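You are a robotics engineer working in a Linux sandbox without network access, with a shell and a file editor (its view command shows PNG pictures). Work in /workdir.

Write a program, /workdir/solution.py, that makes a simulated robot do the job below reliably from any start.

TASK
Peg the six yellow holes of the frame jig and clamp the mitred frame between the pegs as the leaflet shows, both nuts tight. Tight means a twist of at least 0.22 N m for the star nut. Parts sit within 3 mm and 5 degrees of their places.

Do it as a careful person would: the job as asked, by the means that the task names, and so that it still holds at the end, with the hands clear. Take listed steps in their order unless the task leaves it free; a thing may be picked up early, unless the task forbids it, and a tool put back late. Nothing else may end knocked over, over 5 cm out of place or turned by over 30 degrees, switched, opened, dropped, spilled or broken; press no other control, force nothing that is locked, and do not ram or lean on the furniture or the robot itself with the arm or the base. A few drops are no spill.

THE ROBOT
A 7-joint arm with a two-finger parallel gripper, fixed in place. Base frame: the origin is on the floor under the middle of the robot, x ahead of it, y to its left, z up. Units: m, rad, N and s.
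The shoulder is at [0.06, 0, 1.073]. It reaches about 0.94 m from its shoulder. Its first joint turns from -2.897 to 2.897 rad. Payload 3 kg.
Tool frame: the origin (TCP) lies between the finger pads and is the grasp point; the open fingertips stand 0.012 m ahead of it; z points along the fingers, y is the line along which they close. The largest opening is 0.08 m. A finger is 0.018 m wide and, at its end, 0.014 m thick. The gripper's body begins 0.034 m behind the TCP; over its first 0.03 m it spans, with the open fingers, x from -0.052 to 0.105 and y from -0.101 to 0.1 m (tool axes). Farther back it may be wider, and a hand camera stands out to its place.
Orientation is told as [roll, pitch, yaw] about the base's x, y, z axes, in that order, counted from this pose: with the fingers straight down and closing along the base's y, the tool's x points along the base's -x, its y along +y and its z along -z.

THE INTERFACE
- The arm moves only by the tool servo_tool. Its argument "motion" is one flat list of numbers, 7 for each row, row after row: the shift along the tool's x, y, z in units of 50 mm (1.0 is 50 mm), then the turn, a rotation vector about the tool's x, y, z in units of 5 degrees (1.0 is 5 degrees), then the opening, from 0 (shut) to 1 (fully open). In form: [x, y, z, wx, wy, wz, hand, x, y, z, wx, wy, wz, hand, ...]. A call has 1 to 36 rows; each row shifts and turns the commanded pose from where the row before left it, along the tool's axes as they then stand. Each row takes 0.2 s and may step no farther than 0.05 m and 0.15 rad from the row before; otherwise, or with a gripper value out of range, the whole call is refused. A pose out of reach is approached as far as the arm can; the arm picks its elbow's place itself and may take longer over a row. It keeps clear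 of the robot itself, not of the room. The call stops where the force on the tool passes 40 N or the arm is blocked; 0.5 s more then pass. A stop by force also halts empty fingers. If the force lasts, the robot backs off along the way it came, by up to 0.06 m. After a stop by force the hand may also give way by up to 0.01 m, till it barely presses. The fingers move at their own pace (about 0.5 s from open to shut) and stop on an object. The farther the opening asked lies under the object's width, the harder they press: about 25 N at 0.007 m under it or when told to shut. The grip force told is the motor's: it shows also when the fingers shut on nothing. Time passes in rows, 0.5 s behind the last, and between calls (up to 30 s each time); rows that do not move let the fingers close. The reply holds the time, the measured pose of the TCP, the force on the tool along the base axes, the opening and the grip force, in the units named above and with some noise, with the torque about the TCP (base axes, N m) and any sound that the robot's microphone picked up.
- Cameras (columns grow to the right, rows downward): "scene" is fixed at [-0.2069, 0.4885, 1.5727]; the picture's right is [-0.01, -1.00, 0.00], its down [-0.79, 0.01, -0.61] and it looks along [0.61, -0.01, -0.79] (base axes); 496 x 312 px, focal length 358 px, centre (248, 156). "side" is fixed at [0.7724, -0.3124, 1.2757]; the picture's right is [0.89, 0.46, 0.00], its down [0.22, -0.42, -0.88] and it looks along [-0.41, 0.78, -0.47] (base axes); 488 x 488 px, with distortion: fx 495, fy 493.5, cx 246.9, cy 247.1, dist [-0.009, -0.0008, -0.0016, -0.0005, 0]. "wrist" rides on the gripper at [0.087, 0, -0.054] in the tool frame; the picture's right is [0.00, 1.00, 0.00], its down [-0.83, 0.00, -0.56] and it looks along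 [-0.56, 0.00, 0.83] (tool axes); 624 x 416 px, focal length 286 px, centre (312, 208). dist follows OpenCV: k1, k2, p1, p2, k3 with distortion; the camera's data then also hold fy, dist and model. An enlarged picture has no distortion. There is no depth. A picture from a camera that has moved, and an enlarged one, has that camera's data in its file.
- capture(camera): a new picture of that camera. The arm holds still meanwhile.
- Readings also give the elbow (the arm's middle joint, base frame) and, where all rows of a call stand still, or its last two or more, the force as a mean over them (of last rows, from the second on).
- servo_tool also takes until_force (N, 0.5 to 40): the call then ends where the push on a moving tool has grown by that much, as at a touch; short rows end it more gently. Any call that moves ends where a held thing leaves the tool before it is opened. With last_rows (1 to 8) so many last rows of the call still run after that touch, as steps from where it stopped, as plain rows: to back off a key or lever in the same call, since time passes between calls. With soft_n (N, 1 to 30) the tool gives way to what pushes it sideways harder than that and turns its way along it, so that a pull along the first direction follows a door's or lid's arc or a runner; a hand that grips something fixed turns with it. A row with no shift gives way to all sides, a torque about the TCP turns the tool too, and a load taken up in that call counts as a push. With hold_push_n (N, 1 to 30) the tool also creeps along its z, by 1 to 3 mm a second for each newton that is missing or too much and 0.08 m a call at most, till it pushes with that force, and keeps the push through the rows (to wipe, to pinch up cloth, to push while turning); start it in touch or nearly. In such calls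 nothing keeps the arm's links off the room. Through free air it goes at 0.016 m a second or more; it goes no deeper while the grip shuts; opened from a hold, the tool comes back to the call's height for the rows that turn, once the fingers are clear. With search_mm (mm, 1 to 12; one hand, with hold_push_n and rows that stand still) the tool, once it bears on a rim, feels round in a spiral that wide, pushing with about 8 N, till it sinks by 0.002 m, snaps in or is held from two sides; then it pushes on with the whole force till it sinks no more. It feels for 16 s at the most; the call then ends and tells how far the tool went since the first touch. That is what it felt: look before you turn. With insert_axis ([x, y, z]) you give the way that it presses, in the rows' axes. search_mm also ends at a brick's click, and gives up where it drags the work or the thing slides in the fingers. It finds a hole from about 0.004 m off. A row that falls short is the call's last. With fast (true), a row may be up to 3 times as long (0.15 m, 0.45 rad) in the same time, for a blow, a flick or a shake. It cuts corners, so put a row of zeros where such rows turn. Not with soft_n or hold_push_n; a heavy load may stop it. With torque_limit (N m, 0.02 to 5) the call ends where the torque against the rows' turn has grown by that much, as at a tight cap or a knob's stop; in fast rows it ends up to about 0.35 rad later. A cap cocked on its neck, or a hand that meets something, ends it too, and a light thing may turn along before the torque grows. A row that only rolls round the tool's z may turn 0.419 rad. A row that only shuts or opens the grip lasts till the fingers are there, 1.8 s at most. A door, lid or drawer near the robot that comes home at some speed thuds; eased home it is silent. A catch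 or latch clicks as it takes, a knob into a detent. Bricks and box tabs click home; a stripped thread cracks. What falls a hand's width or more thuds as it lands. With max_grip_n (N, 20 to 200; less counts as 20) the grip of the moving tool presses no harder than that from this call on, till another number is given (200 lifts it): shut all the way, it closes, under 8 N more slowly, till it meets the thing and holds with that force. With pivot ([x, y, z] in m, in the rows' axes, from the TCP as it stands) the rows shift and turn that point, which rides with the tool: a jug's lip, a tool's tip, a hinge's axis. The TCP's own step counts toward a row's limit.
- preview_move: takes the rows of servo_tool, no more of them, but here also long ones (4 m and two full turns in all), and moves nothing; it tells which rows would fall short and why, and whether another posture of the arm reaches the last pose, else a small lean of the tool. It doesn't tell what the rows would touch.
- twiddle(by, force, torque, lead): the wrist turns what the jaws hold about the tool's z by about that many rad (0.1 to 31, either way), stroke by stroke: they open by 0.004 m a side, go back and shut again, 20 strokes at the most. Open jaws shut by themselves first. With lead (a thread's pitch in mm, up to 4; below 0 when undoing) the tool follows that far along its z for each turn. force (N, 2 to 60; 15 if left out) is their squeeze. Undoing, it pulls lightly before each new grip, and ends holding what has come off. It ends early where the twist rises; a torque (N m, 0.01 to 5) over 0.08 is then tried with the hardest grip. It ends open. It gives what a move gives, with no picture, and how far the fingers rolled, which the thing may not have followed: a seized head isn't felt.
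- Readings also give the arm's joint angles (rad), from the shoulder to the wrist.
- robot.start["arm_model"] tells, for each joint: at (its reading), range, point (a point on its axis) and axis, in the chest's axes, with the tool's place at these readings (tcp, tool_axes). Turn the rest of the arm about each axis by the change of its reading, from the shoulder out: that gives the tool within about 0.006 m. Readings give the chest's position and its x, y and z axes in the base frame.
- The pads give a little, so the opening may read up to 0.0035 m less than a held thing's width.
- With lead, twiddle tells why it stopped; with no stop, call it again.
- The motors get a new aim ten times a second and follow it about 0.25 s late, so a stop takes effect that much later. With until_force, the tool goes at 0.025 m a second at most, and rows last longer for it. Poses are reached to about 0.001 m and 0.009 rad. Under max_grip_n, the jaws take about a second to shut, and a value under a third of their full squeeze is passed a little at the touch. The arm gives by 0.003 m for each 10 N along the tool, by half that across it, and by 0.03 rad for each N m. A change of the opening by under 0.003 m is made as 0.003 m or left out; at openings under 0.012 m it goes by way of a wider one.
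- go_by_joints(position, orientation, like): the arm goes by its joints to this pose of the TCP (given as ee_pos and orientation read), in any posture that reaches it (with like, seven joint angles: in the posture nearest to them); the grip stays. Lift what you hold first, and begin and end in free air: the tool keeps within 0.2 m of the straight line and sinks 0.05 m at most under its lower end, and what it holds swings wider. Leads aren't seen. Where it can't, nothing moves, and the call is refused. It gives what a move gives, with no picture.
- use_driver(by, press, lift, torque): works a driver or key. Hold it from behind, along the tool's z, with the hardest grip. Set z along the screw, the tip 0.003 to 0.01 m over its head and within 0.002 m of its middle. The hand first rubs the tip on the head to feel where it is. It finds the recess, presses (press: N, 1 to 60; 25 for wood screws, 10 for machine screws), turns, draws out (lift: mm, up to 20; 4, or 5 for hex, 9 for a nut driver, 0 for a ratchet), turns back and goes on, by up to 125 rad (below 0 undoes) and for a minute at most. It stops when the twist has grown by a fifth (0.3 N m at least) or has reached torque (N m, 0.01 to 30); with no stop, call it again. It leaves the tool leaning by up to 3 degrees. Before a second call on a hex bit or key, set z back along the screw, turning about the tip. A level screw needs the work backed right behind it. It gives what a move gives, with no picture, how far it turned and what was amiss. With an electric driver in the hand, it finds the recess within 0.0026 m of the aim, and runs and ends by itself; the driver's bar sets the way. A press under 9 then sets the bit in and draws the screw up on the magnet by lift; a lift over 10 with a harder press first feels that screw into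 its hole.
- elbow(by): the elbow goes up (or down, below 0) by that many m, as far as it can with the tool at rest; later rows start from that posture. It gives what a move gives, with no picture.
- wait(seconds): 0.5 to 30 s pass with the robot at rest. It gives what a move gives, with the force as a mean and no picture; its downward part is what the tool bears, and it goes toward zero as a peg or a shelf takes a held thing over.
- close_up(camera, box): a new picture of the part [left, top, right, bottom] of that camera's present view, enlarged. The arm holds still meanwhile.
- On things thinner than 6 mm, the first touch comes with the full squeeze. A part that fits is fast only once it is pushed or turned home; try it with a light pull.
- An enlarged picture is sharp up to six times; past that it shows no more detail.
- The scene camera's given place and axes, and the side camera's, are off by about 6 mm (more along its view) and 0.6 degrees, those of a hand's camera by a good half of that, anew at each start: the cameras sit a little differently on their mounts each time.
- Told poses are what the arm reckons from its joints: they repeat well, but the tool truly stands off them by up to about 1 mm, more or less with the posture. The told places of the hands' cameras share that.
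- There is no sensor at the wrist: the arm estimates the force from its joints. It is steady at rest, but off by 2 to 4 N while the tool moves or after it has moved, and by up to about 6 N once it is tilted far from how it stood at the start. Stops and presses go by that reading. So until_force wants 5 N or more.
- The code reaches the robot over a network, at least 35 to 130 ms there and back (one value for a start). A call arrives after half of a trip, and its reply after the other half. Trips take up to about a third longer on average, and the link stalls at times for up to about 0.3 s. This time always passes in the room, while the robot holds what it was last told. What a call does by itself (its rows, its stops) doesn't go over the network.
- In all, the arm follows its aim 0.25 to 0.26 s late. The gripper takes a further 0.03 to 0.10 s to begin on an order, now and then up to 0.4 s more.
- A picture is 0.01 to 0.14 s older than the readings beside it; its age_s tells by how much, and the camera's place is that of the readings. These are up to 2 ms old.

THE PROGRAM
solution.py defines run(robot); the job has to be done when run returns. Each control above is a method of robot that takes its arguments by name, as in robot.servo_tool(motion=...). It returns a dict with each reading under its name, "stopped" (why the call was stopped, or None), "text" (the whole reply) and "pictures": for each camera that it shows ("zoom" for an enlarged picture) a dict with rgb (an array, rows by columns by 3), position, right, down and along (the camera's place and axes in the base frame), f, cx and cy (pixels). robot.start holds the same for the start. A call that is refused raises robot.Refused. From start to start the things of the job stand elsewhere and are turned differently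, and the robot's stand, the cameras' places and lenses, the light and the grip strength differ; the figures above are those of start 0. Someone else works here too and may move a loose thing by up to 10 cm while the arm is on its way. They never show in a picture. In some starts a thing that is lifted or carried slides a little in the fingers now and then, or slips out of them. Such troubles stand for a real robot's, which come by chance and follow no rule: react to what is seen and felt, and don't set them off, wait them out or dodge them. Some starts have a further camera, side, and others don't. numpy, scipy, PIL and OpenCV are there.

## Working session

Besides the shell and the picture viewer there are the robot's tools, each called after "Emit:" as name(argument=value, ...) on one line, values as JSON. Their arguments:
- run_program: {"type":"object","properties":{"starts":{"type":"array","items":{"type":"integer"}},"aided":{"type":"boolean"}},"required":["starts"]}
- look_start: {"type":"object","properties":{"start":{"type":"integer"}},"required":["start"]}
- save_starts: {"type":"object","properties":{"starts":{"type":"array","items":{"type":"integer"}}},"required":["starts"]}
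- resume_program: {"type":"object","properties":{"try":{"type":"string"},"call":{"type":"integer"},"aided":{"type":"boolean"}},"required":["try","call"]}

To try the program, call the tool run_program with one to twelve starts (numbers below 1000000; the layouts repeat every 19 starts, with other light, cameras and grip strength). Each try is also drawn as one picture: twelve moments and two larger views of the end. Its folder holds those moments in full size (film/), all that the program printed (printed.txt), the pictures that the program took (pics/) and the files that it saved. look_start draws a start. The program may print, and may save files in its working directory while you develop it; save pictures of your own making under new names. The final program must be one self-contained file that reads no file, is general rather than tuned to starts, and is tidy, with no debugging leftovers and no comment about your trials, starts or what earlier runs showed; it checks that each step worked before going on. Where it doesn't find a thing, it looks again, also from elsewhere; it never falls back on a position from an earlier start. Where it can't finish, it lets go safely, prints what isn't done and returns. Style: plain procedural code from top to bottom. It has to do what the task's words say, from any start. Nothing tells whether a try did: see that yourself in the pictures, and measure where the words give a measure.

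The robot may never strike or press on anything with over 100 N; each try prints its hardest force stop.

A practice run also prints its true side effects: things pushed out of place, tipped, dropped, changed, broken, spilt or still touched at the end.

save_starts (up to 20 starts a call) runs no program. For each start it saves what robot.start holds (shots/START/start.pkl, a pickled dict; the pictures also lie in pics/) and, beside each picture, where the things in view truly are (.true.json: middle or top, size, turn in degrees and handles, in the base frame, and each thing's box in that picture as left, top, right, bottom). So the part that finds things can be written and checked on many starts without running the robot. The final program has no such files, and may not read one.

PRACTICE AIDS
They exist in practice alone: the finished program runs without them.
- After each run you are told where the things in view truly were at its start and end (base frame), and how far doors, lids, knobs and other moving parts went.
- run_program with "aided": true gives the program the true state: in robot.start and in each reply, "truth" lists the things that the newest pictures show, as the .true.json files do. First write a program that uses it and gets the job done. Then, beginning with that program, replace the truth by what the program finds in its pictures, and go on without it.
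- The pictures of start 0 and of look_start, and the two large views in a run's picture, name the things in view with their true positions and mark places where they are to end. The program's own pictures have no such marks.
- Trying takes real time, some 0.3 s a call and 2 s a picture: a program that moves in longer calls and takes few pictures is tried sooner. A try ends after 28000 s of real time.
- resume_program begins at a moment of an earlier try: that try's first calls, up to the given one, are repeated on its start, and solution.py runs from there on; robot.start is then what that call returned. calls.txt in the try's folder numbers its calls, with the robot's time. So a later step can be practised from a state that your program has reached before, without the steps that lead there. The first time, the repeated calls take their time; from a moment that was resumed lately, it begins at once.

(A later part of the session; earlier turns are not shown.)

Emit:
run_program(starts=[37,246,284,295,311,356,221,302,339,316,291,328])

```text
start 37: the program ran to its end; ended at 5619 s after 2880 calls; force stops 2, the hardest at 40 N; side effects: none; picture: runs/049_start37/film.png
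truly, at the start (base frame, m): locating peg middle [0.505, 0.235, 0.772], turned -90.0 degrees; locating peg middle [0.553, 0.235, 0.772], turned -90.0 degrees; locating peg middle [0.601, 0.235, 0.772], turned -90.0 degrees; locating peg middle [0.649, 0.235, 0.772], turned -90.0 degrees; locating peg middle [0.697, 0.235, 0.772], turned -90.0 degrees; locating peg middle [0.745, 0.235, 0.772], turned -90.0 degrees; long mitred tube middle [0.73, 0.281, 0.75], turned 1.0 degrees; long mitred tube middle [0.731, 0.339, 0.75], turned -11.0 degrees; short mitred tube middle [0.445, 0.301, 0.75], turned 96.0 degrees; short mitred tube middle [0.564, 0.309, 0.75], turned 1.0 degrees; clamp bridge middle [0.513, 0.061, 0.748], turned -21.0 degrees; clamp bridge middle [0.577, -0.212, 0.748], turned -55.0 degrees; star nut middle [0.692, -0.174, 0.751], turned 73.0 degrees; star nut middle [0.71, -0.26, 0.751], turned 8.0 degrees; pointed upright middle [0.572, -0.31, 0.752], turned -90.0 degrees; left fixture clamp lever middle [0.545, -0.461, 0.892], turned to 98.0 degrees (shut 0.0, open 98.0)
truly, at the end (base frame, m): locating peg middle [0.57, -0.01, 0.788], turned -79.0 degrees; locating peg middle [0.62, -0.06, 0.788], turned -81.0 degrees; locating peg middle [0.67, 0.14, 0.788], turned -78.0 degrees; locating peg middle [0.72, -0.01, 0.788], turned -79.0 degrees; locating peg middle [0.57, 0.09, 0.788], turned -101.0 degrees; locating peg middle [0.72, 0.09, 0.788], turned -79.0 degrees; long mitred tube middle [0.696, 0.034, 0.79], turned 88.0 degrees; long mitred tube middle [0.595, 0.044, 0.79], turned -91.0 degrees; short mitred tube middle [0.646, 0.119, 0.79], turned 173.0 degrees; short mitred tube middle [0.645, -0.041, 0.79], turned -7.0 degrees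; clamp bridge middle [0.513, 0.061, 0.748], turned -21.0 degrees; clamp bridge middle [0.57, -0.159, 0.748], turned -90.0 degrees; star nut middle [0.771, -0.184, 0.751], turned -62.0 degrees; star nut middle [0.71, -0.26, 0.751], turned 8.0 degrees; leaflet middle [0.947, 0.121, 0.873], turned -94.0 degrees; pointed upright middle [0.572, -0.31, 0.752], turned -90.0 degrees
truly, parts that move: left fixture clamp lever turns from 0 (shut) to 98 (open) degrees: 98 at the start, 98 to 98 on the way, 98 at the end; left fixture clamp plunger slides from -1 (shut) to 14 (open) mm: 12.1 at the start, 12.1 to 12.1 on the way, 12.1 at the end
Trying again: there is no way to grip a bridge.
Trying again: there is no way to grip a bridge.
Trying again: there is no way to grip a bridge.
Trying again: there is no way to grip a bridge.
Trying again: there is no way to grip a bridge.
Trying again: the bridge is not where it was.
Trying again: the fingers did not close on the bridge.
Trying again: the bridge is not where it was.
Trying again: the fingers did not close on the bridge.
Trying again: the bridge is not where it was.
Trying again: there is no way to take up a bridge that has gone astray.
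Trying again: the bridge is not where it was.
Trying again: the fingers did not close on the bridge.
Trying again: there is no way to take up a bridge that has gone astray.
Trying again: the fingers did not close on the bridge.
Trying again: the bridge is not where it was.
Trying again: the bridge is not in its place.
Trying again: the fingers did not close on the bridge.
Trying again: the fingers did not close on the bridge.
Trying again: the bridge is not where it was.
Trying again: there is no way to take up a bridge that has gone astray.
Trying again: the bridge is not where it was.
Trying again: the fingers did not close on the bridge.
Trying again: there is no way to take up a bridge that has gone astray.
Trying again: there is no way to take up a bridge that has gone astray.
Trying again: the bridge is not where it was.
Not done: 0 of 2 long tubes are seen in place; 0 of 2 short tubes are seen in place; 0 of 2 bridges are seen in place; 0 of 2 nuts are seen in place.

start 246: the program ran to its end; ended at 774 s after 291 calls; force stops 0; side effects: none; picture: runs/049_start246/film.png
truly, at the start (base frame, m): locating peg middle [0.505, 0.235, 0.772], turned -90.0 degrees; locating peg middle [0.553, 0.235, 0.772], turned -90.0 degrees; locating peg middle [0.601, 0.235, 0.772], turned -90.0 degrees; locating peg middle [0.649, 0.235, 0.772], turned -90.0 degrees; locating peg middle [0.697, 0.235, 0.772], turned -90.0 degrees; locating peg middle [0.745, 0.235, 0.772], turned -90.0 degrees; long mitred tube middle [0.73, 0.281, 0.75], turned 1.0 degrees; long mitred tube middle [0.731, 0.339, 0.75], turned -11.0 degrees; short mitred tube middle [0.445, 0.301, 0.75], turned 96.0 degrees; short mitred tube middle [0.564, 0.309, 0.75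], turned 1.0 degrees; clamp bridge middle [0.513, 0.061, 0.748], turned -21.0 degrees; clamp bridge middle [0.577, -0.212, 0.748], turned -55.0 degrees; star nut middle [0.692, -0.174, 0.751], turned 73.0 degrees; star nut middle [0.71, -0.26, 0.751], turned 8.0 degrees; grill rod middle [0.55, 0.425, 0.76], turned 0.0 degrees; grill rod middle [0.55, 0.465, 0.76], turned 0.0 degrees
truly, at the end (base frame, m): locating peg middle [0.67, 0.14, 0.788], turned -89.0 degrees; locating peg middle [0.57, 0.09, 0.788], turned -90.0 degrees; locating peg middle [0.62, -0.06, 0.788], turned -90.0 degrees; locating peg middle [0.72, -0.01, 0.788], turned -90.0 degrees; locating peg middle [0.72, 0.09, 0.788], turned -90.0 degrees; locating peg middle [0.57, -0.01, 0.788], turned -90.0 degrees; long mitred tube middle [0.698, 0.04, 0.79], turned 90.0 degrees; long mitred tube middle [0.592, 0.04, 0.79], turned -90.0 degrees; short mitred tube middle [0.645, 0.118, 0.79], turned 180.0 degrees; short mitred tube middle [0.645, -0.037, 0.79], turned 0.0 degrees; clamp bridge middle [0.644, 0.001, 0.808], turned -90.0 degrees; clamp bridge middle [0.646, 0.08, 0.808], turned -90.0 degrees; star nut middle [0.645, 0.0, 0.827], turned 41.0 degrees; star nut middle [0.645, 0.08, 0.827], turned -10.0 degrees; leaflet middle [0.947, 0.121, 0.873], turned -94.0 degrees; pointed upright middle [0.572, -0.31, 0.752], turned -90.0 degrees
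truly, parts that move: left fixture clamp lever turns from 0 (shut) to 98 (open) degrees: 98 at the start, 98 to 98 on the way, 98 at the end; left fixture clamp plunger slides from -1 (shut) to 14 (open) mm: 12.1 at the start, 12.1 to 12.1 on the way, 12.1 at the end
Trying again: the long tube slipped out of the fingers.
The frame is clamped in the jig and both nuts are tight.

start 284: the program ran to its end; ended at 936 s after 342 calls; force stops 0; side effects: none; picture: runs/049_start284/film.png
truly, at the start (base frame, m): locating peg middle [0.505, 0.235, 0.772], turned -90.0 degrees; locating peg middle [0.553, 0.235, 0.772], turned -90.0 degrees; locating peg middle [0.601, 0.235, 0.772], turned -90.0 degrees; locating peg middle [0.649, 0.235, 0.772], turned -90.0 degrees; locating peg middle [0.697, 0.235, 0.772], turned -90.0 degrees; locating peg middle [0.745, 0.235, 0.772], turned -90.0 degrees; long mitred tube middle [0.73, 0.281, 0.75], turned 1.0 degrees; long mitred tube middle [0.731, 0.339, 0.75], turned -11.0 degrees; short mitred tube middle [0.445, 0.301, 0.75], turned 96.0 degrees; short mitred tube middle [0.564, 0.309, 0.75], turned 1.0 degrees; clamp bridge middle [0.513, 0.061, 0.748], turned -21.0 degrees; clamp bridge middle [0.577, -0.212, 0.748], turned -55.0 degrees; star nut middle [0.692, -0.174, 0.751], turned 73.0 degrees; star nut middle [0.71, -0.26, 0.751], turned 8.0 degrees; left fixture clamp lever middle [0.545, -0.461, 0.892], turned to 98.0 degrees (shut 0.0, open 98.0); pointed upright middle [0.572, -0.31, 0.752], turned -90.0 degrees
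truly, at the end (base frame, m): locating peg middle [0.67, 0.14, 0.788], turned -89.0 degrees; locating peg middle [0.72, -0.01, 0.788], turned -90.0 degrees; locating peg middle [0.72, 0.09, 0.788], turned -102.0 degrees; locating peg middle [0.62, -0.06, 0.788], turned -91.0 degrees; locating peg middle [0.57, -0.01, 0.788], turned -90.0 degrees; locating peg middle [0.57, 0.09, 0.788], turned -90.0 degrees; long mitred tube middle [0.697, 0.04, 0.79], turned 91.0 degrees; long mitred tube middle [0.593, 0.039, 0.79], turned -90.0 degrees; short mitred tube middle [0.644, 0.118, 0.79], turned 180.0 degrees; short mitred tube middle [0.645, -0.038, 0.79], turned 0.0 degrees; clamp bridge middle [0.645, 0.0, 0.808], turned -90.0 degrees; clamp bridge middle [0.645, 0.08, 0.808], turned -90.0 degrees; star nut middle [0.645, 0.0, 0.827], turned 35.0 degrees; star nut middle [0.645, 0.08, 0.827], turned -20.0 degrees; leaflet middle [0.947, 0.121, 0.873], turned -94.0 degrees; pointed upright middle [0.572, -0.31, 0.752], turned -90.0 degrees
truly, parts that move: left fixture clamp lever turns from 0 (shut) to 98 (open) degrees: 98 at the start, 98 to 98 on the way, 98 at the end; left fixture clamp plunger slides from -1 (shut) to 14 (open) mm: 12.1 at the start, 12.1 to 12.1 on the way, 12.1 at the end
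Trying again: the long tube is not in its place.
The frame is clamped in the jig and both nuts are tight.

start 295: the program ran to its end; ended at 764 s after 284 calls; force stops 1, the hardest at 40 N; side effects: none; picture: runs/049_start295/film.png
truly, at the start (base frame, m): locating peg middle [0.156, 0.559, 0.772], turned -45.0 degrees; locating peg middle [0.19, 0.593, 0.772], turned -45.0 degrees; locating peg middle [0.223, 0.626, 0.772], turned -45.0 degrees; locating peg middle [0.257, 0.66, 0.772], turned -45.0 degrees; locating peg middle [0.291, 0.694, 0.772], turned -45.0 degrees; locating peg middle [0.325, 0.728, 0.772], turned -45.0 degrees; long mitred tube middle [0.328, 0.825, 0.75], turned 49.0 degrees; long mitred tube middle [0.201, 0.805, 0.75], turned 54.0 degrees; short mitred tube middle [0.147, 0.641, 0.75], turned 51.0 degrees; short mitred tube middle [0.068, 0.664, 0.75], turned 29.0 degrees; clamp bridge middle [0.517, 0.302, 0.748], turned 20.0 degrees; clamp bridge middle [0.582, 0.494, 0.748], turned -140.0 degrees; star nut middle [0.562, 0.429, 0.751], turned -82.0 degrees; star nut middle [0.571, 0.348, 0.751], turned -40.0 degrees
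truly, at the end (base frame, m): locating peg middle [0.375, 0.431, 0.788], turned -45.0 degrees; locating peg middle [0.339, 0.608, 0.788], turned -45.0 degrees; locating peg middle [0.304, 0.502, 0.788], turned -45.0 degrees; locating peg middle [0.446, 0.431, 0.788], turned -44.0 degrees; locating peg middle [0.41, 0.608, 0.788], turned -45.0 degrees; locating peg middle [0.481, 0.538, 0.788], turned -45.0 degrees; long mitred tube middle [0.355, 0.483, 0.79], turned -45.0 degrees; long mitred tube middle [0.429, 0.558, 0.79], turned 135.0 degrees; short mitred tube middle [0.447, 0.465, 0.79], turned 45.0 degrees; short mitred tube middle [0.338, 0.575, 0.79], turned -135.0 degrees; clamp bridge middle [0.363, 0.548, 0.808], turned 135.0 degrees; clamp bridge middle [0.421, 0.491, 0.808], turned -45.0 degrees; star nut middle [0.421, 0.491, 0.827], turned -152.0 degrees; star nut middle [0.364, 0.548, 0.827], turned -86.0 degrees; leaflet middle [0.62, 0.714, 0.873], turned -60.0 degrees; pointed upright middle [0.589, 0.221, 0.752], turned -45.0 degrees
truly, parts that move: left fixture clamp lever turns from 0 (shut) to 98 (open) degrees: 98 at the start, 98 to 98 on the way, 98 at the end; left fixture clamp plunger slides from -1 (shut) to 14 (open) mm: 12.1 at the start, 12.1 to 12.1 on the way, 12.1 at the end
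The frame is clamped in the jig and both nuts are tight.

start 311: the program ran to its end; ended at 724 s after 261 calls; force stops 0; side effects: none; picture: runs/049_start311/film.png
truly, at the start (base frame, m): locating peg middle [0.226, 0.417, 0.772], turned -45.0 degrees; locating peg middle [0.26, 0.451, 0.772], turned -45.0 degrees; locating peg middle [0.294, 0.485, 0.772], turned -45.0 degrees; locating peg middle [0.328, 0.519, 0.772], turned -45.0 degrees; locating peg middle [0.362, 0.553, 0.772], turned -45.0 degrees; locating peg middle [0.396, 0.587, 0.772], turned -45.0 degrees; long mitred tube middle [0.415, 0.695, 0.75], turned 121.0 degrees; long mitred tube middle [0.54, 0.529, 0.75], turned -81.0 degrees; short mitred tube middle [0.189, 0.474, 0.75], turned 54.0 degrees; short mitred tube middle [0.295, 0.305, 0.75], turned -51.0 degrees; clamp bridge middle [0.557, 0.17, 0.748], turned 12.0 degrees; clamp bridge middle [0.407, 0.203, 0.748], turned -8.0 degrees; star nut middle [0.682, 0.312, 0.751], turned -73.0 degrees; star nut middle [0.734, 0.254, 0.751], turned -59.0 degrees; grill rod middle [0.124, 0.583, 0.76], turned 45.0 degrees; grill rod middle [0.095, 0.612, 0.76], turned 45.0 degrees
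truly, at the end (base frame, m): locating peg middle [0.445, 0.29, 0.788], turned -45.0 degrees; locating peg middle [0.481, 0.467, 0.788], turned -44.0 degrees; locating peg middle [0.41, 0.467, 0.788], turned -46.0 degrees; locating peg middle [0.552, 0.396, 0.788], turned -46.0 degrees; locating peg middle [0.375, 0.361, 0.788], turned -45.0 degrees; locating peg middle [0.516, 0.29, 0.788], turned -45.0 degrees; long mitred tube middle [0.5, 0.416, 0.79], turned 135.0 degrees; long mitred tube middle [0.426, 0.341, 0.79], turned -45.0 degrees; short mitred tube middle [0.517, 0.324, 0.79], turned 45.0 degrees; short mitred tube middle [0.408, 0.433, 0.79], turned -136.0 degrees; clamp bridge middle [0.435, 0.406, 0.808], turned -45.0 degrees; clamp bridge middle [0.491, 0.35, 0.808], turned -45.0 degrees; star nut middle [0.491, 0.35, 0.827], turned -95.0 degrees; star nut middle [0.435, 0.407, 0.827], turned -89.0 degrees; leaflet middle [0.728, 0.618, 0.873], turned -43.0 degrees; pointed upright middle [0.659, 0.08, 0.752], turned -45.0 degrees
truly, parts that move: left fixture clamp lever turns from 0 (shut) to 98 (open) degrees: 98 at the start, 98 to 98 on the way, 98 at the end; left fixture clamp plunger slides from -1 (shut) to 14 (open) mm: 12.1 at the start, 12.1 to 12.1 on the way, 12.1 at the end
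The frame is clamped in the jig and both nuts are tight.

start 356: the program ran to its end; ended at 771 s after 276 calls; force stops 0; side effects: none; picture: runs/049_start356/film.png
truly, at the start (base frame, m): locating peg middle [0.405, 0.085, 0.772], turned -90.0 degrees; locating peg middle [0.453, 0.085, 0.772], turned -90.0 degrees; locating peg middle [0.501, 0.085, 0.772], turned -90.0 degrees; locating peg middle [0.549, 0.085, 0.772], turned -90.0 degrees; locating peg middle [0.597, 0.085, 0.772], turned -90.0 degrees; locating peg middle [0.645, 0.085, 0.772], turned -90.0 degrees; long mitred tube middle [0.635, 0.133, 0.75], turned 0.0 degrees; long mitred tube middle [0.597, 0.184, 0.75], turned -4.0 degrees; short mitred tube middle [0.403, -0.003, 0.75], turned -126.0 degrees; short mitred tube middle [0.445, 0.178, 0.75], turned -88.0 degrees; clamp bridge middle [0.455, -0.338, 0.748], turned -10.0 degrees; clamp bridge middle [0.685, -0.288, 0.748], turned 18.0 degrees; star nut middle [0.513, -0.302, 0.751], turned -81.0 degrees; star nut middle [0.603, -0.35, 0.751], turned -112.0 degrees
truly, at the end (base frame, m): locating peg middle [0.47, -0.16, 0.788], turned -120.0 degrees; locating peg middle [0.52, -0.21, 0.788], turned -90.0 degrees; locating peg middle [0.57, -0.01, 0.788], turned -90.0 degrees; locating peg middle [0.62, -0.06, 0.788], turned -90.0 degrees; locating peg middle [0.47, -0.06, 0.788], turned -90.0 degrees; locating peg middle [0.62, -0.16, 0.788], turned -90.0 degrees; long mitred tube middle [0.597, -0.11, 0.79], turned 91.0 degrees; long mitred tube middle [0.492, -0.11, 0.79], turned -90.0 degrees; short mitred tube middle [0.545, -0.187, 0.79], turned 0.0 degrees; short mitred tube middle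 [0.545, -0.032, 0.79], turned -180.0 degrees; clamp bridge middle [0.545, -0.15, 0.808], turned 90.0 degrees; clamp bridge middle [0.544, -0.069, 0.808], turned 90.0 degrees; star nut middle [0.545, -0.15, 0.827], turned -134.0 degrees; star nut middle [0.545, -0.07, 0.827], turned -134.0 degrees; leaflet middle [0.878, -0.028, 0.873], turned -88.0 degrees; pointed upright middle [0.473, -0.46, 0.752], turned -90.0 degrees
truly, parts that move: left fixture clamp lever turns from 0 (shut) to 98 (open) degrees: 98 at the start, 98 to 98 on the way, 98 at the end; left fixture clamp plunger slides from -1 (shut) to 14 (open) mm: 12.1 at the start, 12.1 to 12.1 on the way, 12.1 at the end
The frame is clamped in the jig and both nuts are tight.

start 221: the program ran to its end; ended at 706 s after 275 calls; force stops 0; side effects: none; picture: runs/049_start221/film.png
truly, at the start (base frame, m): locating peg middle [0.191, 0.523, 0.772], turned -45.0 degrees; locating peg middle [0.225, 0.557, 0.772], turned -45.0 degrees; locating peg middle [0.259, 0.591, 0.772], turned -45.0 degrees; locating peg middle [0.293, 0.625, 0.772], turned -45.0 degrees; locating peg middle [0.327, 0.659, 0.772], turned -45.0 degrees; locating peg middle [0.361, 0.693, 0.772], turned -45.0 degrees; long mitred tube middle [0.273, 0.775, 0.75], turned -103.0 degrees; long mitred tube middle [0.428, 0.704, 0.75], turned -52.0 degrees; short mitred tube middle [0.136, 0.616, 0.75], turned 46.0 degrees; short mitred tube middle [0.095, 0.645, 0.75], turned 43.0 degrees; clamp bridge middle [0.563, 0.287, 0.748], turned 37.0 degrees; clamp bridge middle [0.349, 0.297, 0.748], turned -154.0 degrees; star nut middle [0.625, 0.445, 0.751], turned -50.0 degrees; star nut middle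 [0.629, 0.348, 0.751], turned 152.0 degrees; grill rod middle [0.088, 0.689, 0.76], turned 45.0 degrees; grill rod middle [0.06, 0.718, 0.76], turned 45.0 degrees
truly, at the end (base frame, m): locating peg middle [0.41, 0.396, 0.788], turned -44.0 degrees; locating peg middle [0.516, 0.502, 0.788], turned -46.0 degrees; locating peg middle [0.481, 0.396, 0.788], turned -44.0 degrees; locating peg middle [0.34, 0.467, 0.788], turned -45.0 degrees; locating peg middle [0.446, 0.573, 0.788], turned -45.0 degrees; locating peg middle [0.375, 0.573, 0.788], turned -45.0 degrees; long mitred tube middle [0.464, 0.522, 0.79], turned 135.0 degrees; long mitred tube middle [0.391, 0.447, 0.79], turned -45.0 degrees; short mitred tube middle [0.482, 0.43, 0.79], turned 45.0 degrees; short mitred tube middle [0.373, 0.539, 0.79], turned -135.0 degrees; clamp bridge middle [0.4, 0.513, 0.808], turned 135.0 degrees; clamp bridge middle [0.456, 0.456, 0.808], turned 135.0 degrees; star nut middle [0.456, 0.456, 0.827], turned -108.0 degrees; star nut middle [0.4, 0.513, 0.827], turned 89.0 degrees; leaflet middle [0.709, 0.691, 0.873], turned -41.0 degrees; pointed upright middle [0.624, 0.186, 0.752], turned -45.0 degrees
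truly, parts that move: left fixture clamp lever turns from 0 (shut) to 98 (open) degrees: 98 at the start, 98 to 98 on the way, 98 at the end; left fixture clamp plunger slides from -1 (shut) to 14 (open) mm: 12.1 at the start, 12.1 to 12.1 on the way, 12.1 at the end
Trying again: the bridge slipped out of the fingers.
The frame is clamped in the jig and both nuts are tight.

start 302: the program ran to its end; ended at 1403 s after 594 calls; force stops 0; side effects: none; picture: runs/049_start302/film.png
truly, at the start (base frame, m): locating peg middle [0.262, 0.453, 0.772], turned -45.0 degrees; locating peg middle [0.296, 0.486, 0.772], turned -45.0 degrees; locating peg middle [0.33, 0.52, 0.772], turned -45.0 degrees; locating peg middle [0.363, 0.554, 0.772], turned -45.0 degrees; locating peg middle [0.397, 0.588, 0.772], turned -45.0 degrees; locating peg middle [0.431, 0.622, 0.772], turned -45.0 degrees; long mitred tube middle [0.703, 0.432, 0.75], turned 92.0 degrees; long mitred tube middle [0.346, 0.644, 0.75], turned -122.0 degrees; short mitred tube middle [0.6, 0.582, 0.75], turned 124.0 degrees; short mitred tube middle [0.175, 0.536, 0.75], turned 46.0 degrees; clamp bridge middle [0.323, 0.372, 0.748], turned 98.0 degrees; clamp bridge middle [0.576, 0.203, 0.748], turned -164.0 degrees; star nut middle [0.632, 0.26, 0.751], turned 174.0 degrees; star nut middle [0.723, 0.295, 0.751], turned -62.0 degrees; pointed upright middle [0.695, 0.115, 0.752], turned -45.0 degrees; left fixture clamp lever middle [0.782, -0.011, 0.892], turned to 98.0 degrees (shut 0.0, open 98.0)
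truly, at the end (base frame, m): locating peg middle [0.481, 0.325, 0.788], turned -45.0 degrees; locating peg middle [0.445, 0.502, 0.788], turned -46.0 degrees; locating peg middle [0.587, 0.431, 0.788], turned -45.0 degrees; locating peg middle [0.552, 0.325, 0.788], turned -44.0 degrees; locating peg middle [0.516, 0.502, 0.788], turned -43.0 degrees; locating peg middle [0.41, 0.396, 0.788], turned -45.0 degrees; long mitred tube middle [0.536, 0.451, 0.79], turned 135.0 degrees; long mitred tube middle [0.462, 0.376, 0.79], turned -45.0 degrees; short mitred tube middle [0.443, 0.468, 0.79], turned -135.0 degrees; short mitred tube middle [0.553, 0.358, 0.79], turned 45.0 degrees; clamp bridge middle [0.471, 0.441, 0.808], turned 135.0 degrees; clamp bridge middle [0.527, 0.385, 0.808], turned 135.0 degrees; star nut middle [0.527, 0.385, 0.827], turned 154.0 degrees; star nut middle [0.47, 0.442, 0.827], turned 141.0 degrees; leaflet middle [0.682, 0.727, 0.873], turned -48.0 degrees; pointed upright middle [0.695, 0.115, 0.752], turned -45.0 degrees
truly, parts that move: left fixture clamp lever turns from 0 (shut) to 98 (open) degrees: 98 at the start, 98 to 98 on the way, 98 at the end; left fixture clamp plunger slides from -1 (shut) to 14 (open) mm: 12.1 at the start, 12.1 to 12.1 on the way, 12.1 at the end
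Trying again: the long tube would not go into its place.
Trying again: the nut slipped out of the fingers.
Trying again: there is no way to grip a nut.
The frame is clamped in the jig and both nuts are tight.

start 339: the program ran to its end; ended at 744 s after 282 calls; force stops 0; side effects: none; picture: runs/049_start339/film.png
truly, at the start (base frame, m): locating peg middle [0.156, 0.488, 0.772], turned -45.0 degrees; locating peg middle [0.19, 0.522, 0.772], turned -45.0 degrees; locating peg middle [0.223, 0.556, 0.772], turned -45.0 degrees; locating peg middle [0.257, 0.59, 0.772], turned -45.0 degrees; locating peg middle [0.291, 0.624, 0.772], turned -45.0 degrees; locating peg middle [0.325, 0.658, 0.772], turned -45.0 degrees; long mitred tube middle [0.269, 0.67, 0.75], turned 48.0 degrees; long mitred tube middle [0.23, 0.767, 0.75], turned -133.0 degrees; short mitred tube middle [0.126, 0.54, 0.75], turned 48.0 degrees; short mitred tube middle [0.125, 0.635, 0.75], turned -154.0 degrees; clamp bridge middle [0.302, 0.314, 0.748], turned -117.0 degrees; clamp bridge middle [0.454, 0.207, 0.748], turned -96.0 degrees; star nut middle [0.566, 0.312, 0.751], turned -46.0 degrees; star nut middle [0.654, 0.382, 0.751], turned -124.0 degrees; grill rod middle [0.053, 0.654, 0.76], turned 45.0 degrees; grill rod middle [0.025, 0.682, 0.76], turned 45.0 degrees
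truly, at the end (base frame, m): locating peg middle [0.339, 0.538, 0.788], turned -44.0 degrees; locating peg middle [0.375, 0.36, 0.788], turned -45.0 degrees; locating peg middle [0.304, 0.431, 0.788], turned -45.0 degrees; locating peg middle [0.481, 0.467, 0.788], turned -45.0 degrees; locating peg middle [0.445, 0.361, 0.788], turned -45.0 degrees; locating peg middle [0.41, 0.538, 0.788], turned -45.0 degrees; long mitred tube middle [0.429, 0.486, 0.79], turned 135.0 degrees; long mitred tube middle [0.355, 0.412, 0.79], turned -45.0 degrees; short mitred tube middle [0.447, 0.395, 0.79], turned 45.0 degrees; short mitred tube middle [0.338, 0.504, 0.79], turned -135.0 degrees; clamp bridge middle [0.364, 0.478, 0.808], turned -45.0 degrees; clamp bridge middle [0.42, 0.421, 0.808], turned -45.0 degrees; star nut middle [0.421, 0.421, 0.827], turned -90.0 degrees; star nut middle [0.364, 0.477, 0.827], turned -148.0 degrees; leaflet middle [0.55, 0.697, 0.873], turned -41.0 degrees; pointed upright middle [0.589, 0.15, 0.752], turned -45.0 degrees
truly, parts that move: left fixture clamp lever turns from 0 (shut) to 98 (open) degrees: 98 at the start, 98 to 98 on the way, 98 at the end; left fixture clamp plunger slides from -1 (shut) to 14 (open) mm: 12.1 at the start, 12.1 to 12.1 on the way, 12.1 at the end
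Trying again: the nut is not where it was.
The frame is clamped in the jig and both nuts are tight.

start 316: the program ran to its end; ended at 824 s after 314 calls; force stops 0; side effects: none; picture: runs/049_start316/film.png
truly, at the start (base frame, m): locating peg middle [0.191, 0.523, 0.772], turned -45.0 degrees; locating peg middle [0.225, 0.557, 0.772], turned -45.0 degrees; locating peg middle [0.259, 0.591, 0.772], turned -45.0 degrees; locating peg middle [0.293, 0.625, 0.772], turned -45.0 degrees; locating peg middle [0.327, 0.659, 0.772], turned -45.0 degrees; locating peg middle [0.361, 0.693, 0.772], turned -45.0 degrees; long mitred tube middle [0.273, 0.775, 0.75], turned -103.0 degrees; long mitred tube middle [0.428, 0.704, 0.75], turned -52.0 degrees; short mitred tube middle [0.136, 0.616, 0.75], turned 46.0 degrees; short mitred tube middle [0.095, 0.645, 0.75], turned 43.0 degrees; clamp bridge middle [0.563, 0.287, 0.748], turned 37.0 degrees; clamp bridge middle [0.349, 0.297, 0.748], turned -154.0 degrees; star nut middle [0.625, 0.445, 0.751], turned -50.0 degrees; star nut middle [0.629, 0.348, 0.751], turned 152.0 degrees; pointed upright middle [0.624, 0.186, 0.752], turned -45.0 degrees; left fixture clamp lever middle [0.712, 0.06, 0.892], turned to 98.0 degrees (shut 0.0, open 98.0)
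truly, at the end (base frame, m): locating peg middle [0.446, 0.573, 0.788], turned -45.0 degrees; locating peg middle [0.516, 0.502, 0.788], turned -44.0 degrees; locating peg middle [0.339, 0.467, 0.788], turned -45.0 degrees; locating peg middle [0.375, 0.573, 0.788], turned -46.0 degrees; locating peg middle [0.41, 0.396, 0.788], turned -44.0 degrees; locating peg middle [0.481, 0.396, 0.788], turned -45.0 degrees; long mitred tube middle [0.465, 0.522, 0.79], turned 135.0 degrees; long mitred tube middle [0.391, 0.447, 0.79], turned -45.0 degrees; short mitred tube middle [0.374, 0.539, 0.79], turned -135.0 degrees; short mitred tube middle [0.483, 0.43, 0.79], turned 45.0 degrees; clamp bridge middle [0.399, 0.512, 0.808], turned 135.0 degrees; clamp bridge middle [0.456, 0.456, 0.808], turned 135.0 degrees; star nut middle [0.4, 0.513, 0.827], turned -92.0 degrees; star nut middle [0.456, 0.456, 0.827], turned 158.0 degrees; leaflet middle [0.709, 0.691, 0.873], turned -41.0 degrees; pointed upright middle [0.624, 0.186, 0.752], turned -45.0 degrees
truly, parts that move: left fixture clamp lever turns from 0 (shut) to 98 (open) degrees: 98 at the start, 98 to 98 on the way, 98 at the end; left fixture clamp plunger slides from -1 (shut) to 14 (open) mm: 12.1 at the start, 12.1 to 12.1 on the way, 12.1 at the end
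Trying again: the short tube slipped out of the fingers.
Trying again: the nut slipped out of the fingers.
The frame is clamped in the jig and both nuts are tight.

start 291: the program ran to its end; ended at 760 s after 275 calls; force stops 0; side effects: none; picture: runs/049_start291/film.png
truly, at the start (base frame, m): locating peg middle [0.191, 0.453, 0.772], turned -45.0 degrees; locating peg middle [0.225, 0.486, 0.772], turned -45.0 degrees; locating peg middle [0.259, 0.52, 0.772], turned -45.0 degrees; locating peg middle [0.293, 0.554, 0.772], turned -45.0 degrees; locating peg middle [0.327, 0.588, 0.772], turned -45.0 degrees; locating peg middle [0.361, 0.622, 0.772], turned -45.0 degrees; long mitred tube middle [0.304, 0.651, 0.75], turned 43.0 degrees; long mitred tube middle [0.277, 0.708, 0.75], turned 42.0 degrees; short mitred tube middle [0.28, 0.333, 0.75], turned -39.0 degrees; short mitred tube middle [0.127, 0.562, 0.75], turned 59.0 degrees; clamp bridge middle [0.734, 0.281, 0.748], turned -123.0 degrees; clamp bridge middle [0.382, 0.242, 0.748], turned 79.0 degrees; star nut middle [0.586, 0.286, 0.751], turned -36.0 degrees; star nut middle [0.632, 0.213, 0.751], turned -32.0 degrees; grill rod middle [0.088, 0.619, 0.76], turned 45.0 degrees; leaflet middle [0.67, 0.553, 0.873], turned -46.0 degrees
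truly, at the end (base frame, m): locating peg middle [0.516, 0.431, 0.788], turned -45.0 degrees; locating peg middle [0.375, 0.502, 0.788], turned -44.0 degrees; locating peg middle [0.481, 0.325, 0.788], turned -45.0 degrees; locating peg middle [0.339, 0.396, 0.788], turned -46.0 degrees; locating peg middle [0.41, 0.325, 0.788], turned -45.0 degrees; locating peg middle [0.446, 0.502, 0.788], turned -45.0 degrees; long mitred tube middle [0.39, 0.377, 0.79], turned -45.0 degrees; long mitred tube middle [0.465, 0.451, 0.79], turned 135.0 degrees; short mitred tube middle [0.373, 0.469, 0.79], turned -135.0 degrees; short mitred tube middle [0.482, 0.359, 0.79], turned 45.0 degrees; clamp bridge middle [0.456, 0.386, 0.808], turned -45.0 degrees; clamp bridge middle [0.399, 0.443, 0.808], turned -45.0 degrees; star nut middle [0.456, 0.385, 0.827], turned -91.0 degrees; star nut middle [0.4, 0.442, 0.827], turned -29.0 degrees; leaflet middle [0.67, 0.553, 0.873], turned -46.0 degrees; pointed upright middle [0.624, 0.115, 0.752], turned -45.0 degrees
truly, parts that move: left fixture clamp lever turns from 0 (shut) to 98 (open) degrees: 98 at the start, 98 to 98 on the way, 98 at the end; left fixture clamp plunger slides from -1 (shut) to 14 (open) mm: 12.1 at the start, 12.1 to 12.1 on the way, 12.1 at the end
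The frame is clamped in the jig and both nuts are tight.

start 328: the program ran to its end; ended at 720 s after 251 calls; force stops 0; side effects: none; picture: runs/049_start328/film.png
truly, at the start (base frame, m): locating peg middle [0.297, 0.488, 0.772], turned -45.0 degrees; locating peg middle [0.331, 0.522, 0.772], turned -45.0 degrees; locating peg middle [0.365, 0.556, 0.772], turned -45.0 degrees; locating peg middle [0.399, 0.59, 0.772], turned -45.0 degrees; locating peg middle [0.433, 0.624, 0.772], turned -45.0 degrees; locating peg middle [0.467, 0.658, 0.772], turned -45.0 degrees; long mitred tube middle [0.46, 0.742, 0.75], turned 45.0 degrees; long mitred tube middle [0.392, 0.749, 0.75], turned 56.0 degrees; short mitred tube middle [0.263, 0.53, 0.75], turned 49.0 degrees; short mitred tube middle [0.226, 0.582, 0.75], turned 34.0 degrees; clamp bridge middle [0.504, 0.253, 0.748], turned 50.0 degrees; clamp bridge middle [0.79, 0.399, 0.748], turned -52.0 degrees; star nut middle [0.672, 0.318, 0.751], turned -42.0 degrees; star nut middle [0.764, 0.264, 0.751], turned 29.0 degrees; grill rod middle [0.194, 0.654, 0.76], turned 45.0 degrees; grill rod middle [0.166, 0.682, 0.76], turned 45.0 degrees
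truly, at the end (base frame, m): locating peg middle [0.481, 0.538, 0.788], turned -45.0 degrees; locating peg middle [0.445, 0.431, 0.788], turned -46.0 degrees; locating peg middle [0.552, 0.538, 0.788], turned -44.0 degrees; locating peg middle [0.587, 0.361, 0.788], turned -45.0 degrees; locating peg middle [0.622, 0.467, 0.788], turned -46.0 degrees; locating peg middle [0.516, 0.361, 0.788], turned -45.0 degrees; long mitred tube middle [0.571, 0.486, 0.79], turned 135.0 degrees; long mitred tube middle [0.497, 0.412, 0.79], turned -45.0 degrees; short mitred tube middle [0.479, 0.504, 0.79], turned -135.0 degrees; short mitred tube middle [0.588, 0.394, 0.79], turned 45.0 degrees; clamp bridge middle [0.505, 0.477, 0.808], turned 135.0 degrees; clamp bridge middle [0.561, 0.42, 0.808], turned -45.0 degrees; star nut middle [0.562, 0.421, 0.827], turned -93.0 degrees; star nut middle [0.506, 0.477, 0.827], turned 36.0 degrees; leaflet middle [0.813, 0.638, 0.873], turned -45.0 degrees; pointed upright middle [0.73, 0.15, 0.752], turned -45.0 degrees
truly, parts that move: left fixture clamp lever turns from 0 (shut) to 98 (open) degrees: 98 at the start, 98 to 98 on the way, 98 at the end; left fixture clamp plunger slides from -1 (shut) to 14 (open) mm: 12.1 at the start, 12.1 to 12.1 on the way, 12.1 at the end
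The frame is clamped in the jig and both nuts are tight.
```

```bash
cd /workdir && wc -l src/*.py && ls runs | tail -15 && cat sm.sh lg.sh && ./sm.sh 049_start37 "NEXT|TROUBLE|FALLEN|FOUND|PICK" 200 | sed -n 1,90p
```

```text
   95 src/a_head.py
   67 src/b_geom.py
  106 src/c_move.py
   97 src/d_cam.py
  163 src/e_fit.py
  107 src/f_shape.py
  226 src/g_find.py
  335 src/h_plan.py
  123 src/h_stray.py
  245 src/i_look.py
  466 src/j_act.py
 2030 total
046_start44
047_start44
048_start43
049_start221
049_start246
049_start284
049_start291
049_start295
049_start302
049_start311
049_start316
049_start328
049_start339
049_start356
049_start37
#!/bin/bash
# sm.sh run pattern : filtered summary for each start of a batch
for d in runs/$1*; do echo "== $d"; grep -v "     " $d/log.txt | grep -E "$2" | cut -c1-${3:-150}; done
#!/bin/bash
# lg.sh run from to
awk -v a=$2 -v b=$3 '{n=substr($1,2)+0; if(n>=a&&n<=b)print}' runs/$1*/log.txt | sed -e "s/{'until_force': 8}/U8/; s/the force on the tool changed by as much as was asked[^']*/touch/; s/  */ /g; s/, /,/g" | sed -e "s/'stops so far': '[^']*'//" | cut -c1-${4:-210}
== runs/049_start37
[60 t82] FOUND nut (300.5 65.6 -29 0 0 10.9) 1.0 
[60 t82] NEXT peg real 124
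[60 t82] NEXT peg real 124
[60 t82] PICK peg (-194.7 100.1 -8.2 0 0 0) grip (0 0 13 0 0 135) 0.041
[73 t102] NEXT peg real 150
[73 t102] PICK peg (-194.8 4.1 -8.4 0 0 0) grip (0 0 13 0 0 135) 0.041
[86 t119] NEXT peg real 172
[86 t119] PICK peg (-194.8 -44 -8.4 0 0 0) grip (0 0 13 0 0 135) 0.041
[99 t137] NEXT peg real 196
[99 t137] PICK peg (-194.8 -92 -8.5 0 0 0) grip (0 0 13 0 0 135) 0.041
[112 t153] NEXT peg real 217
[112 t153] PICK peg (-194.8 52.1 -8.3 0 0 0) grip (0 0 13 0 0 135) 0.041
[125 t170] NEXT peg real 239
[125 t170] PICK peg (-194.8 -140.1 -8.6 0 0 0) grip (0 0 13 0 0 -105) 0.041
[140 t210] NEXT long tube real 295
[140 t210] NEXT long tube real 295
[140 t210] PICK long tube (-299.3 86.6 -30.8 0 0 79) grip (12 0 7 0 0 180) 0.03600000000000002
[155 t233] NEXT long tube real 333
[170 t260] FOUND long tube (-269.7 86.7 -30.7 0 0 91) 1.0 
[180 t289] FALLEN nut 5 0.44 (-379.1 -33 -22.1 139 -25 -109.2) -0.25  5s
[211 t348] FALLEN nut 5 0.37 (-43.7 -75 31.8 146.9 85.3 6.3) -0.98  5s
[241 t401] FALLEN nut 5 0.52 (-138.4 -4 -17.7 -0.8 98.2 -1.7) -0.14  5s
[271 t457] FALLEN nut 5 0.86 (214.7 47.1 -27.6 -0.6 -0.6 134.4) 1.0  5s
[271 t457] NEXT long tube real 626
[271 t457] PICK nut (214.7 47.1 -27.6 -0.6 -0.6 134.4) grip (0 0 5 0 0 -150) 0.05
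[285 t485] NEXT long tube real 656
[285 t485] PICK long tube (-270.1 87.2 -30.8 0 0 91) grip (0 0 7 0 0 0) 0.036000000000000004
[301 t511] NEXT short tube real 686
[307 t519] NEXT short tube real 695
[307 t519] PICK short tube (-269.2 -81 -31 0 0 91.2) grip (20 0 9 0 6.9 0) 0.036000000000000004
[325 t547] NEXT short tube real 724
[325 t547] PICK short tube (-261.4 -200.6 -29.6 0 0 -174.4) grip (16 0 9 0 0 0) 0.036000000000000004
[337 t573] NEXT short tube real 745
[337 t573] PICK short tube (-300 -125 -30 0 0 45) grip (20 0 9 10.8 0 179.7) 0.03600000000000001
[356 t609] NEXT bridge real 777
[362 t617] NEXT bridge real 786
[362 t617] PICK bridge (252.8 -67.8 -32.6 0 0 125.2) grip (0 0 7 0 0 0) 0.038
[375 t635] NEXT bridge real 802
[375 t635] TROUBLE there is no way to grip a bridge
[381 t644] FOUND bridge (-20.5 -132.3 -32.2 0 0 159.3) 1.0 
[381 t644] NEXT bridge real 813
[387 t655] NEXT bridge real 822
[387 t655] TROUBLE there is no way to grip a bridge
[393 t665] FOUND bridge (-20.6 -132.3 -32.3 0 0 159.3) 1.0 
[393 t665] NEXT bridge real 834
[399 t675] NEXT bridge real 843
[399 t675] TROUBLE there is no way to grip a bridge
[415 t706] FALLEN bridge 5 0.63 (-27.8 -51.9 19 -8.2 123 123) 0.0  13s
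[415 t706] FOUND bridge (-20.4 -132.3 -32.3 0 0 159.3) 1.0 
[415 t706] NEXT bridge real 887
[421 t730] NEXT bridge real 901
[421 t730] TROUBLE there is no way to grip a bridge
[437 t762] FALLEN bridge 5 0.59 (-8.4 47.9 33 89.7 -7.2 4.4) 0.0  12s
[437 t762] FOUND bridge (-20.4 -132.2 -32.2 0 0 159.3) 1.0 
[437 t762] NEXT bridge real 937
[443 t784] NEXT bridge real 949
[443 t784] TROUBLE there is no way to grip a bridge
[459 t816] FALLEN bridge 5 0.49 (41.3 -0.8 42.7 -1.5 1.5 89.9) 1.0  13s
[490 t879] FALLEN bridge 5 0.58 (-8.6 47.7 32.8 89.8 -6.4 4) 0.0  12s
[522 t940] FALLEN bridge 5 0.44 (-188.1 -76.8 -10 67.2 74.4 77.6) 0.0  11s
[552 t999] FALLEN bridge 5 0.7 (-40.8 -2.9 24.4 -0.8 0.8 89.4) 1.0  10s
[552 t999] NEXT bridge real 1146
[552 t999] PICK bridge (-40.8 -2.9 24.4 -0.8 0.8 89.4) grip (0 0 10 0 0 0) 0.038
[560 t1021] TROUBLE the bridge is not where it was
[576 t1050] FALLEN bridge 5 0.6 (-28.8 -52.2 22.2 90 -2.2 1.9) 0.0  11s
[606 t1110] FALLEN bridge 5 0.57 (-8.3 47.5 32.8 89.4 -10.7 6.5) 0.0  11s
[636 t1167] FALLEN bridge 5 0.48 (-199.4 40 -9.6 64.3 75.2 72.8) 0.0  10s
[666 t1227] FALLEN bridge 5 0.64 (-41.3 -2.8 24.5 -0.6 0.6 88.9) 1.0  9s
[666 t1227] NEXT bridge real 1339
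[666 t1227] PICK bridge (-41.3 -2.8 24.5 -0.6 0.6 88.9) grip (0 0 10 0 0 0) 0.038
[681 t1257] TROUBLE the fingers did not close on the bridge
[697 t1286] FALLEN bridge 5 0.6 (-27.4 46.7 29 89.9 4 -1) 0.0  11s
[728 t1348] FALLEN bridge 5 0.61 (-5.8 46.3 33.1 -5.8 124.2 124.1) 0.0  10s
[760 t1408] FALLEN bridge 5 0.48 (-181.6 -73.2 -3.6 71 67.9 70.6) 0.0  9s
[791 t1467] FALLEN bridge 5 0.54 (-39.4 -0.8 28.3 2.4 -2.4 89.8) 1.0  8s
[791 t1467] NEXT bridge real 1581
[791 t1467] PICK bridge (-5.8 46.3 33.1 -5.8 124.2 124.1) grip (0 10 0 0 127.3 127.3) 0.032000000000000015
[799 t1488] TROUBLE the bridge is not where it was
[815 t1518] FALLEN bridge 5 0.56 (-25.5 49.7 19.9 90 -2.2 2.9) 0.0  13s
[845 t1583] FALLEN bridge 5 0.52 (-5.6 46.9 30.5 -2.2 126.8 126.8) 0.0  13s
[875 t1644] FALLEN bridge 5 0.51 (-181.3 -71.8 -8.6 70.1 67.8 67.3) 0.0  11s
[905 t1704] FALLEN bridge 5 0.51 (-40.2 -0.7 29.3 0.8 -0.8 89.8) 1.0  11s
[905 t1704] NEXT bridge real 1842
[905 t1704] PICK bridge (-25.5 49.7 19.9 90 -2.2 2.9) grip (4 10 0 -90 0 0) 0.032
[913 t1728] TROUBLE the fingers did not close on the bridge
[930 t1761] FALLEN bridge 5 0.48 (40.2 0 42.6 2 -2.1 86.4) 1.0  13s
[961 t1824] FALLEN bridge 5 0.54 (40.9 -1.6 36.9 -5.8 6.1 86.3) 0.99  14s
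[991 t1886] FALLEN bridge 5 0.54 (-181.1 -72.1 -8 68.9 68.7 66.7) 0.0  11s
[1021 t1948] FALLEN bridge 5 0.49 (-37.8 -1.8 30.7 1.7 -1.7 90.5) 1.0  11s
```

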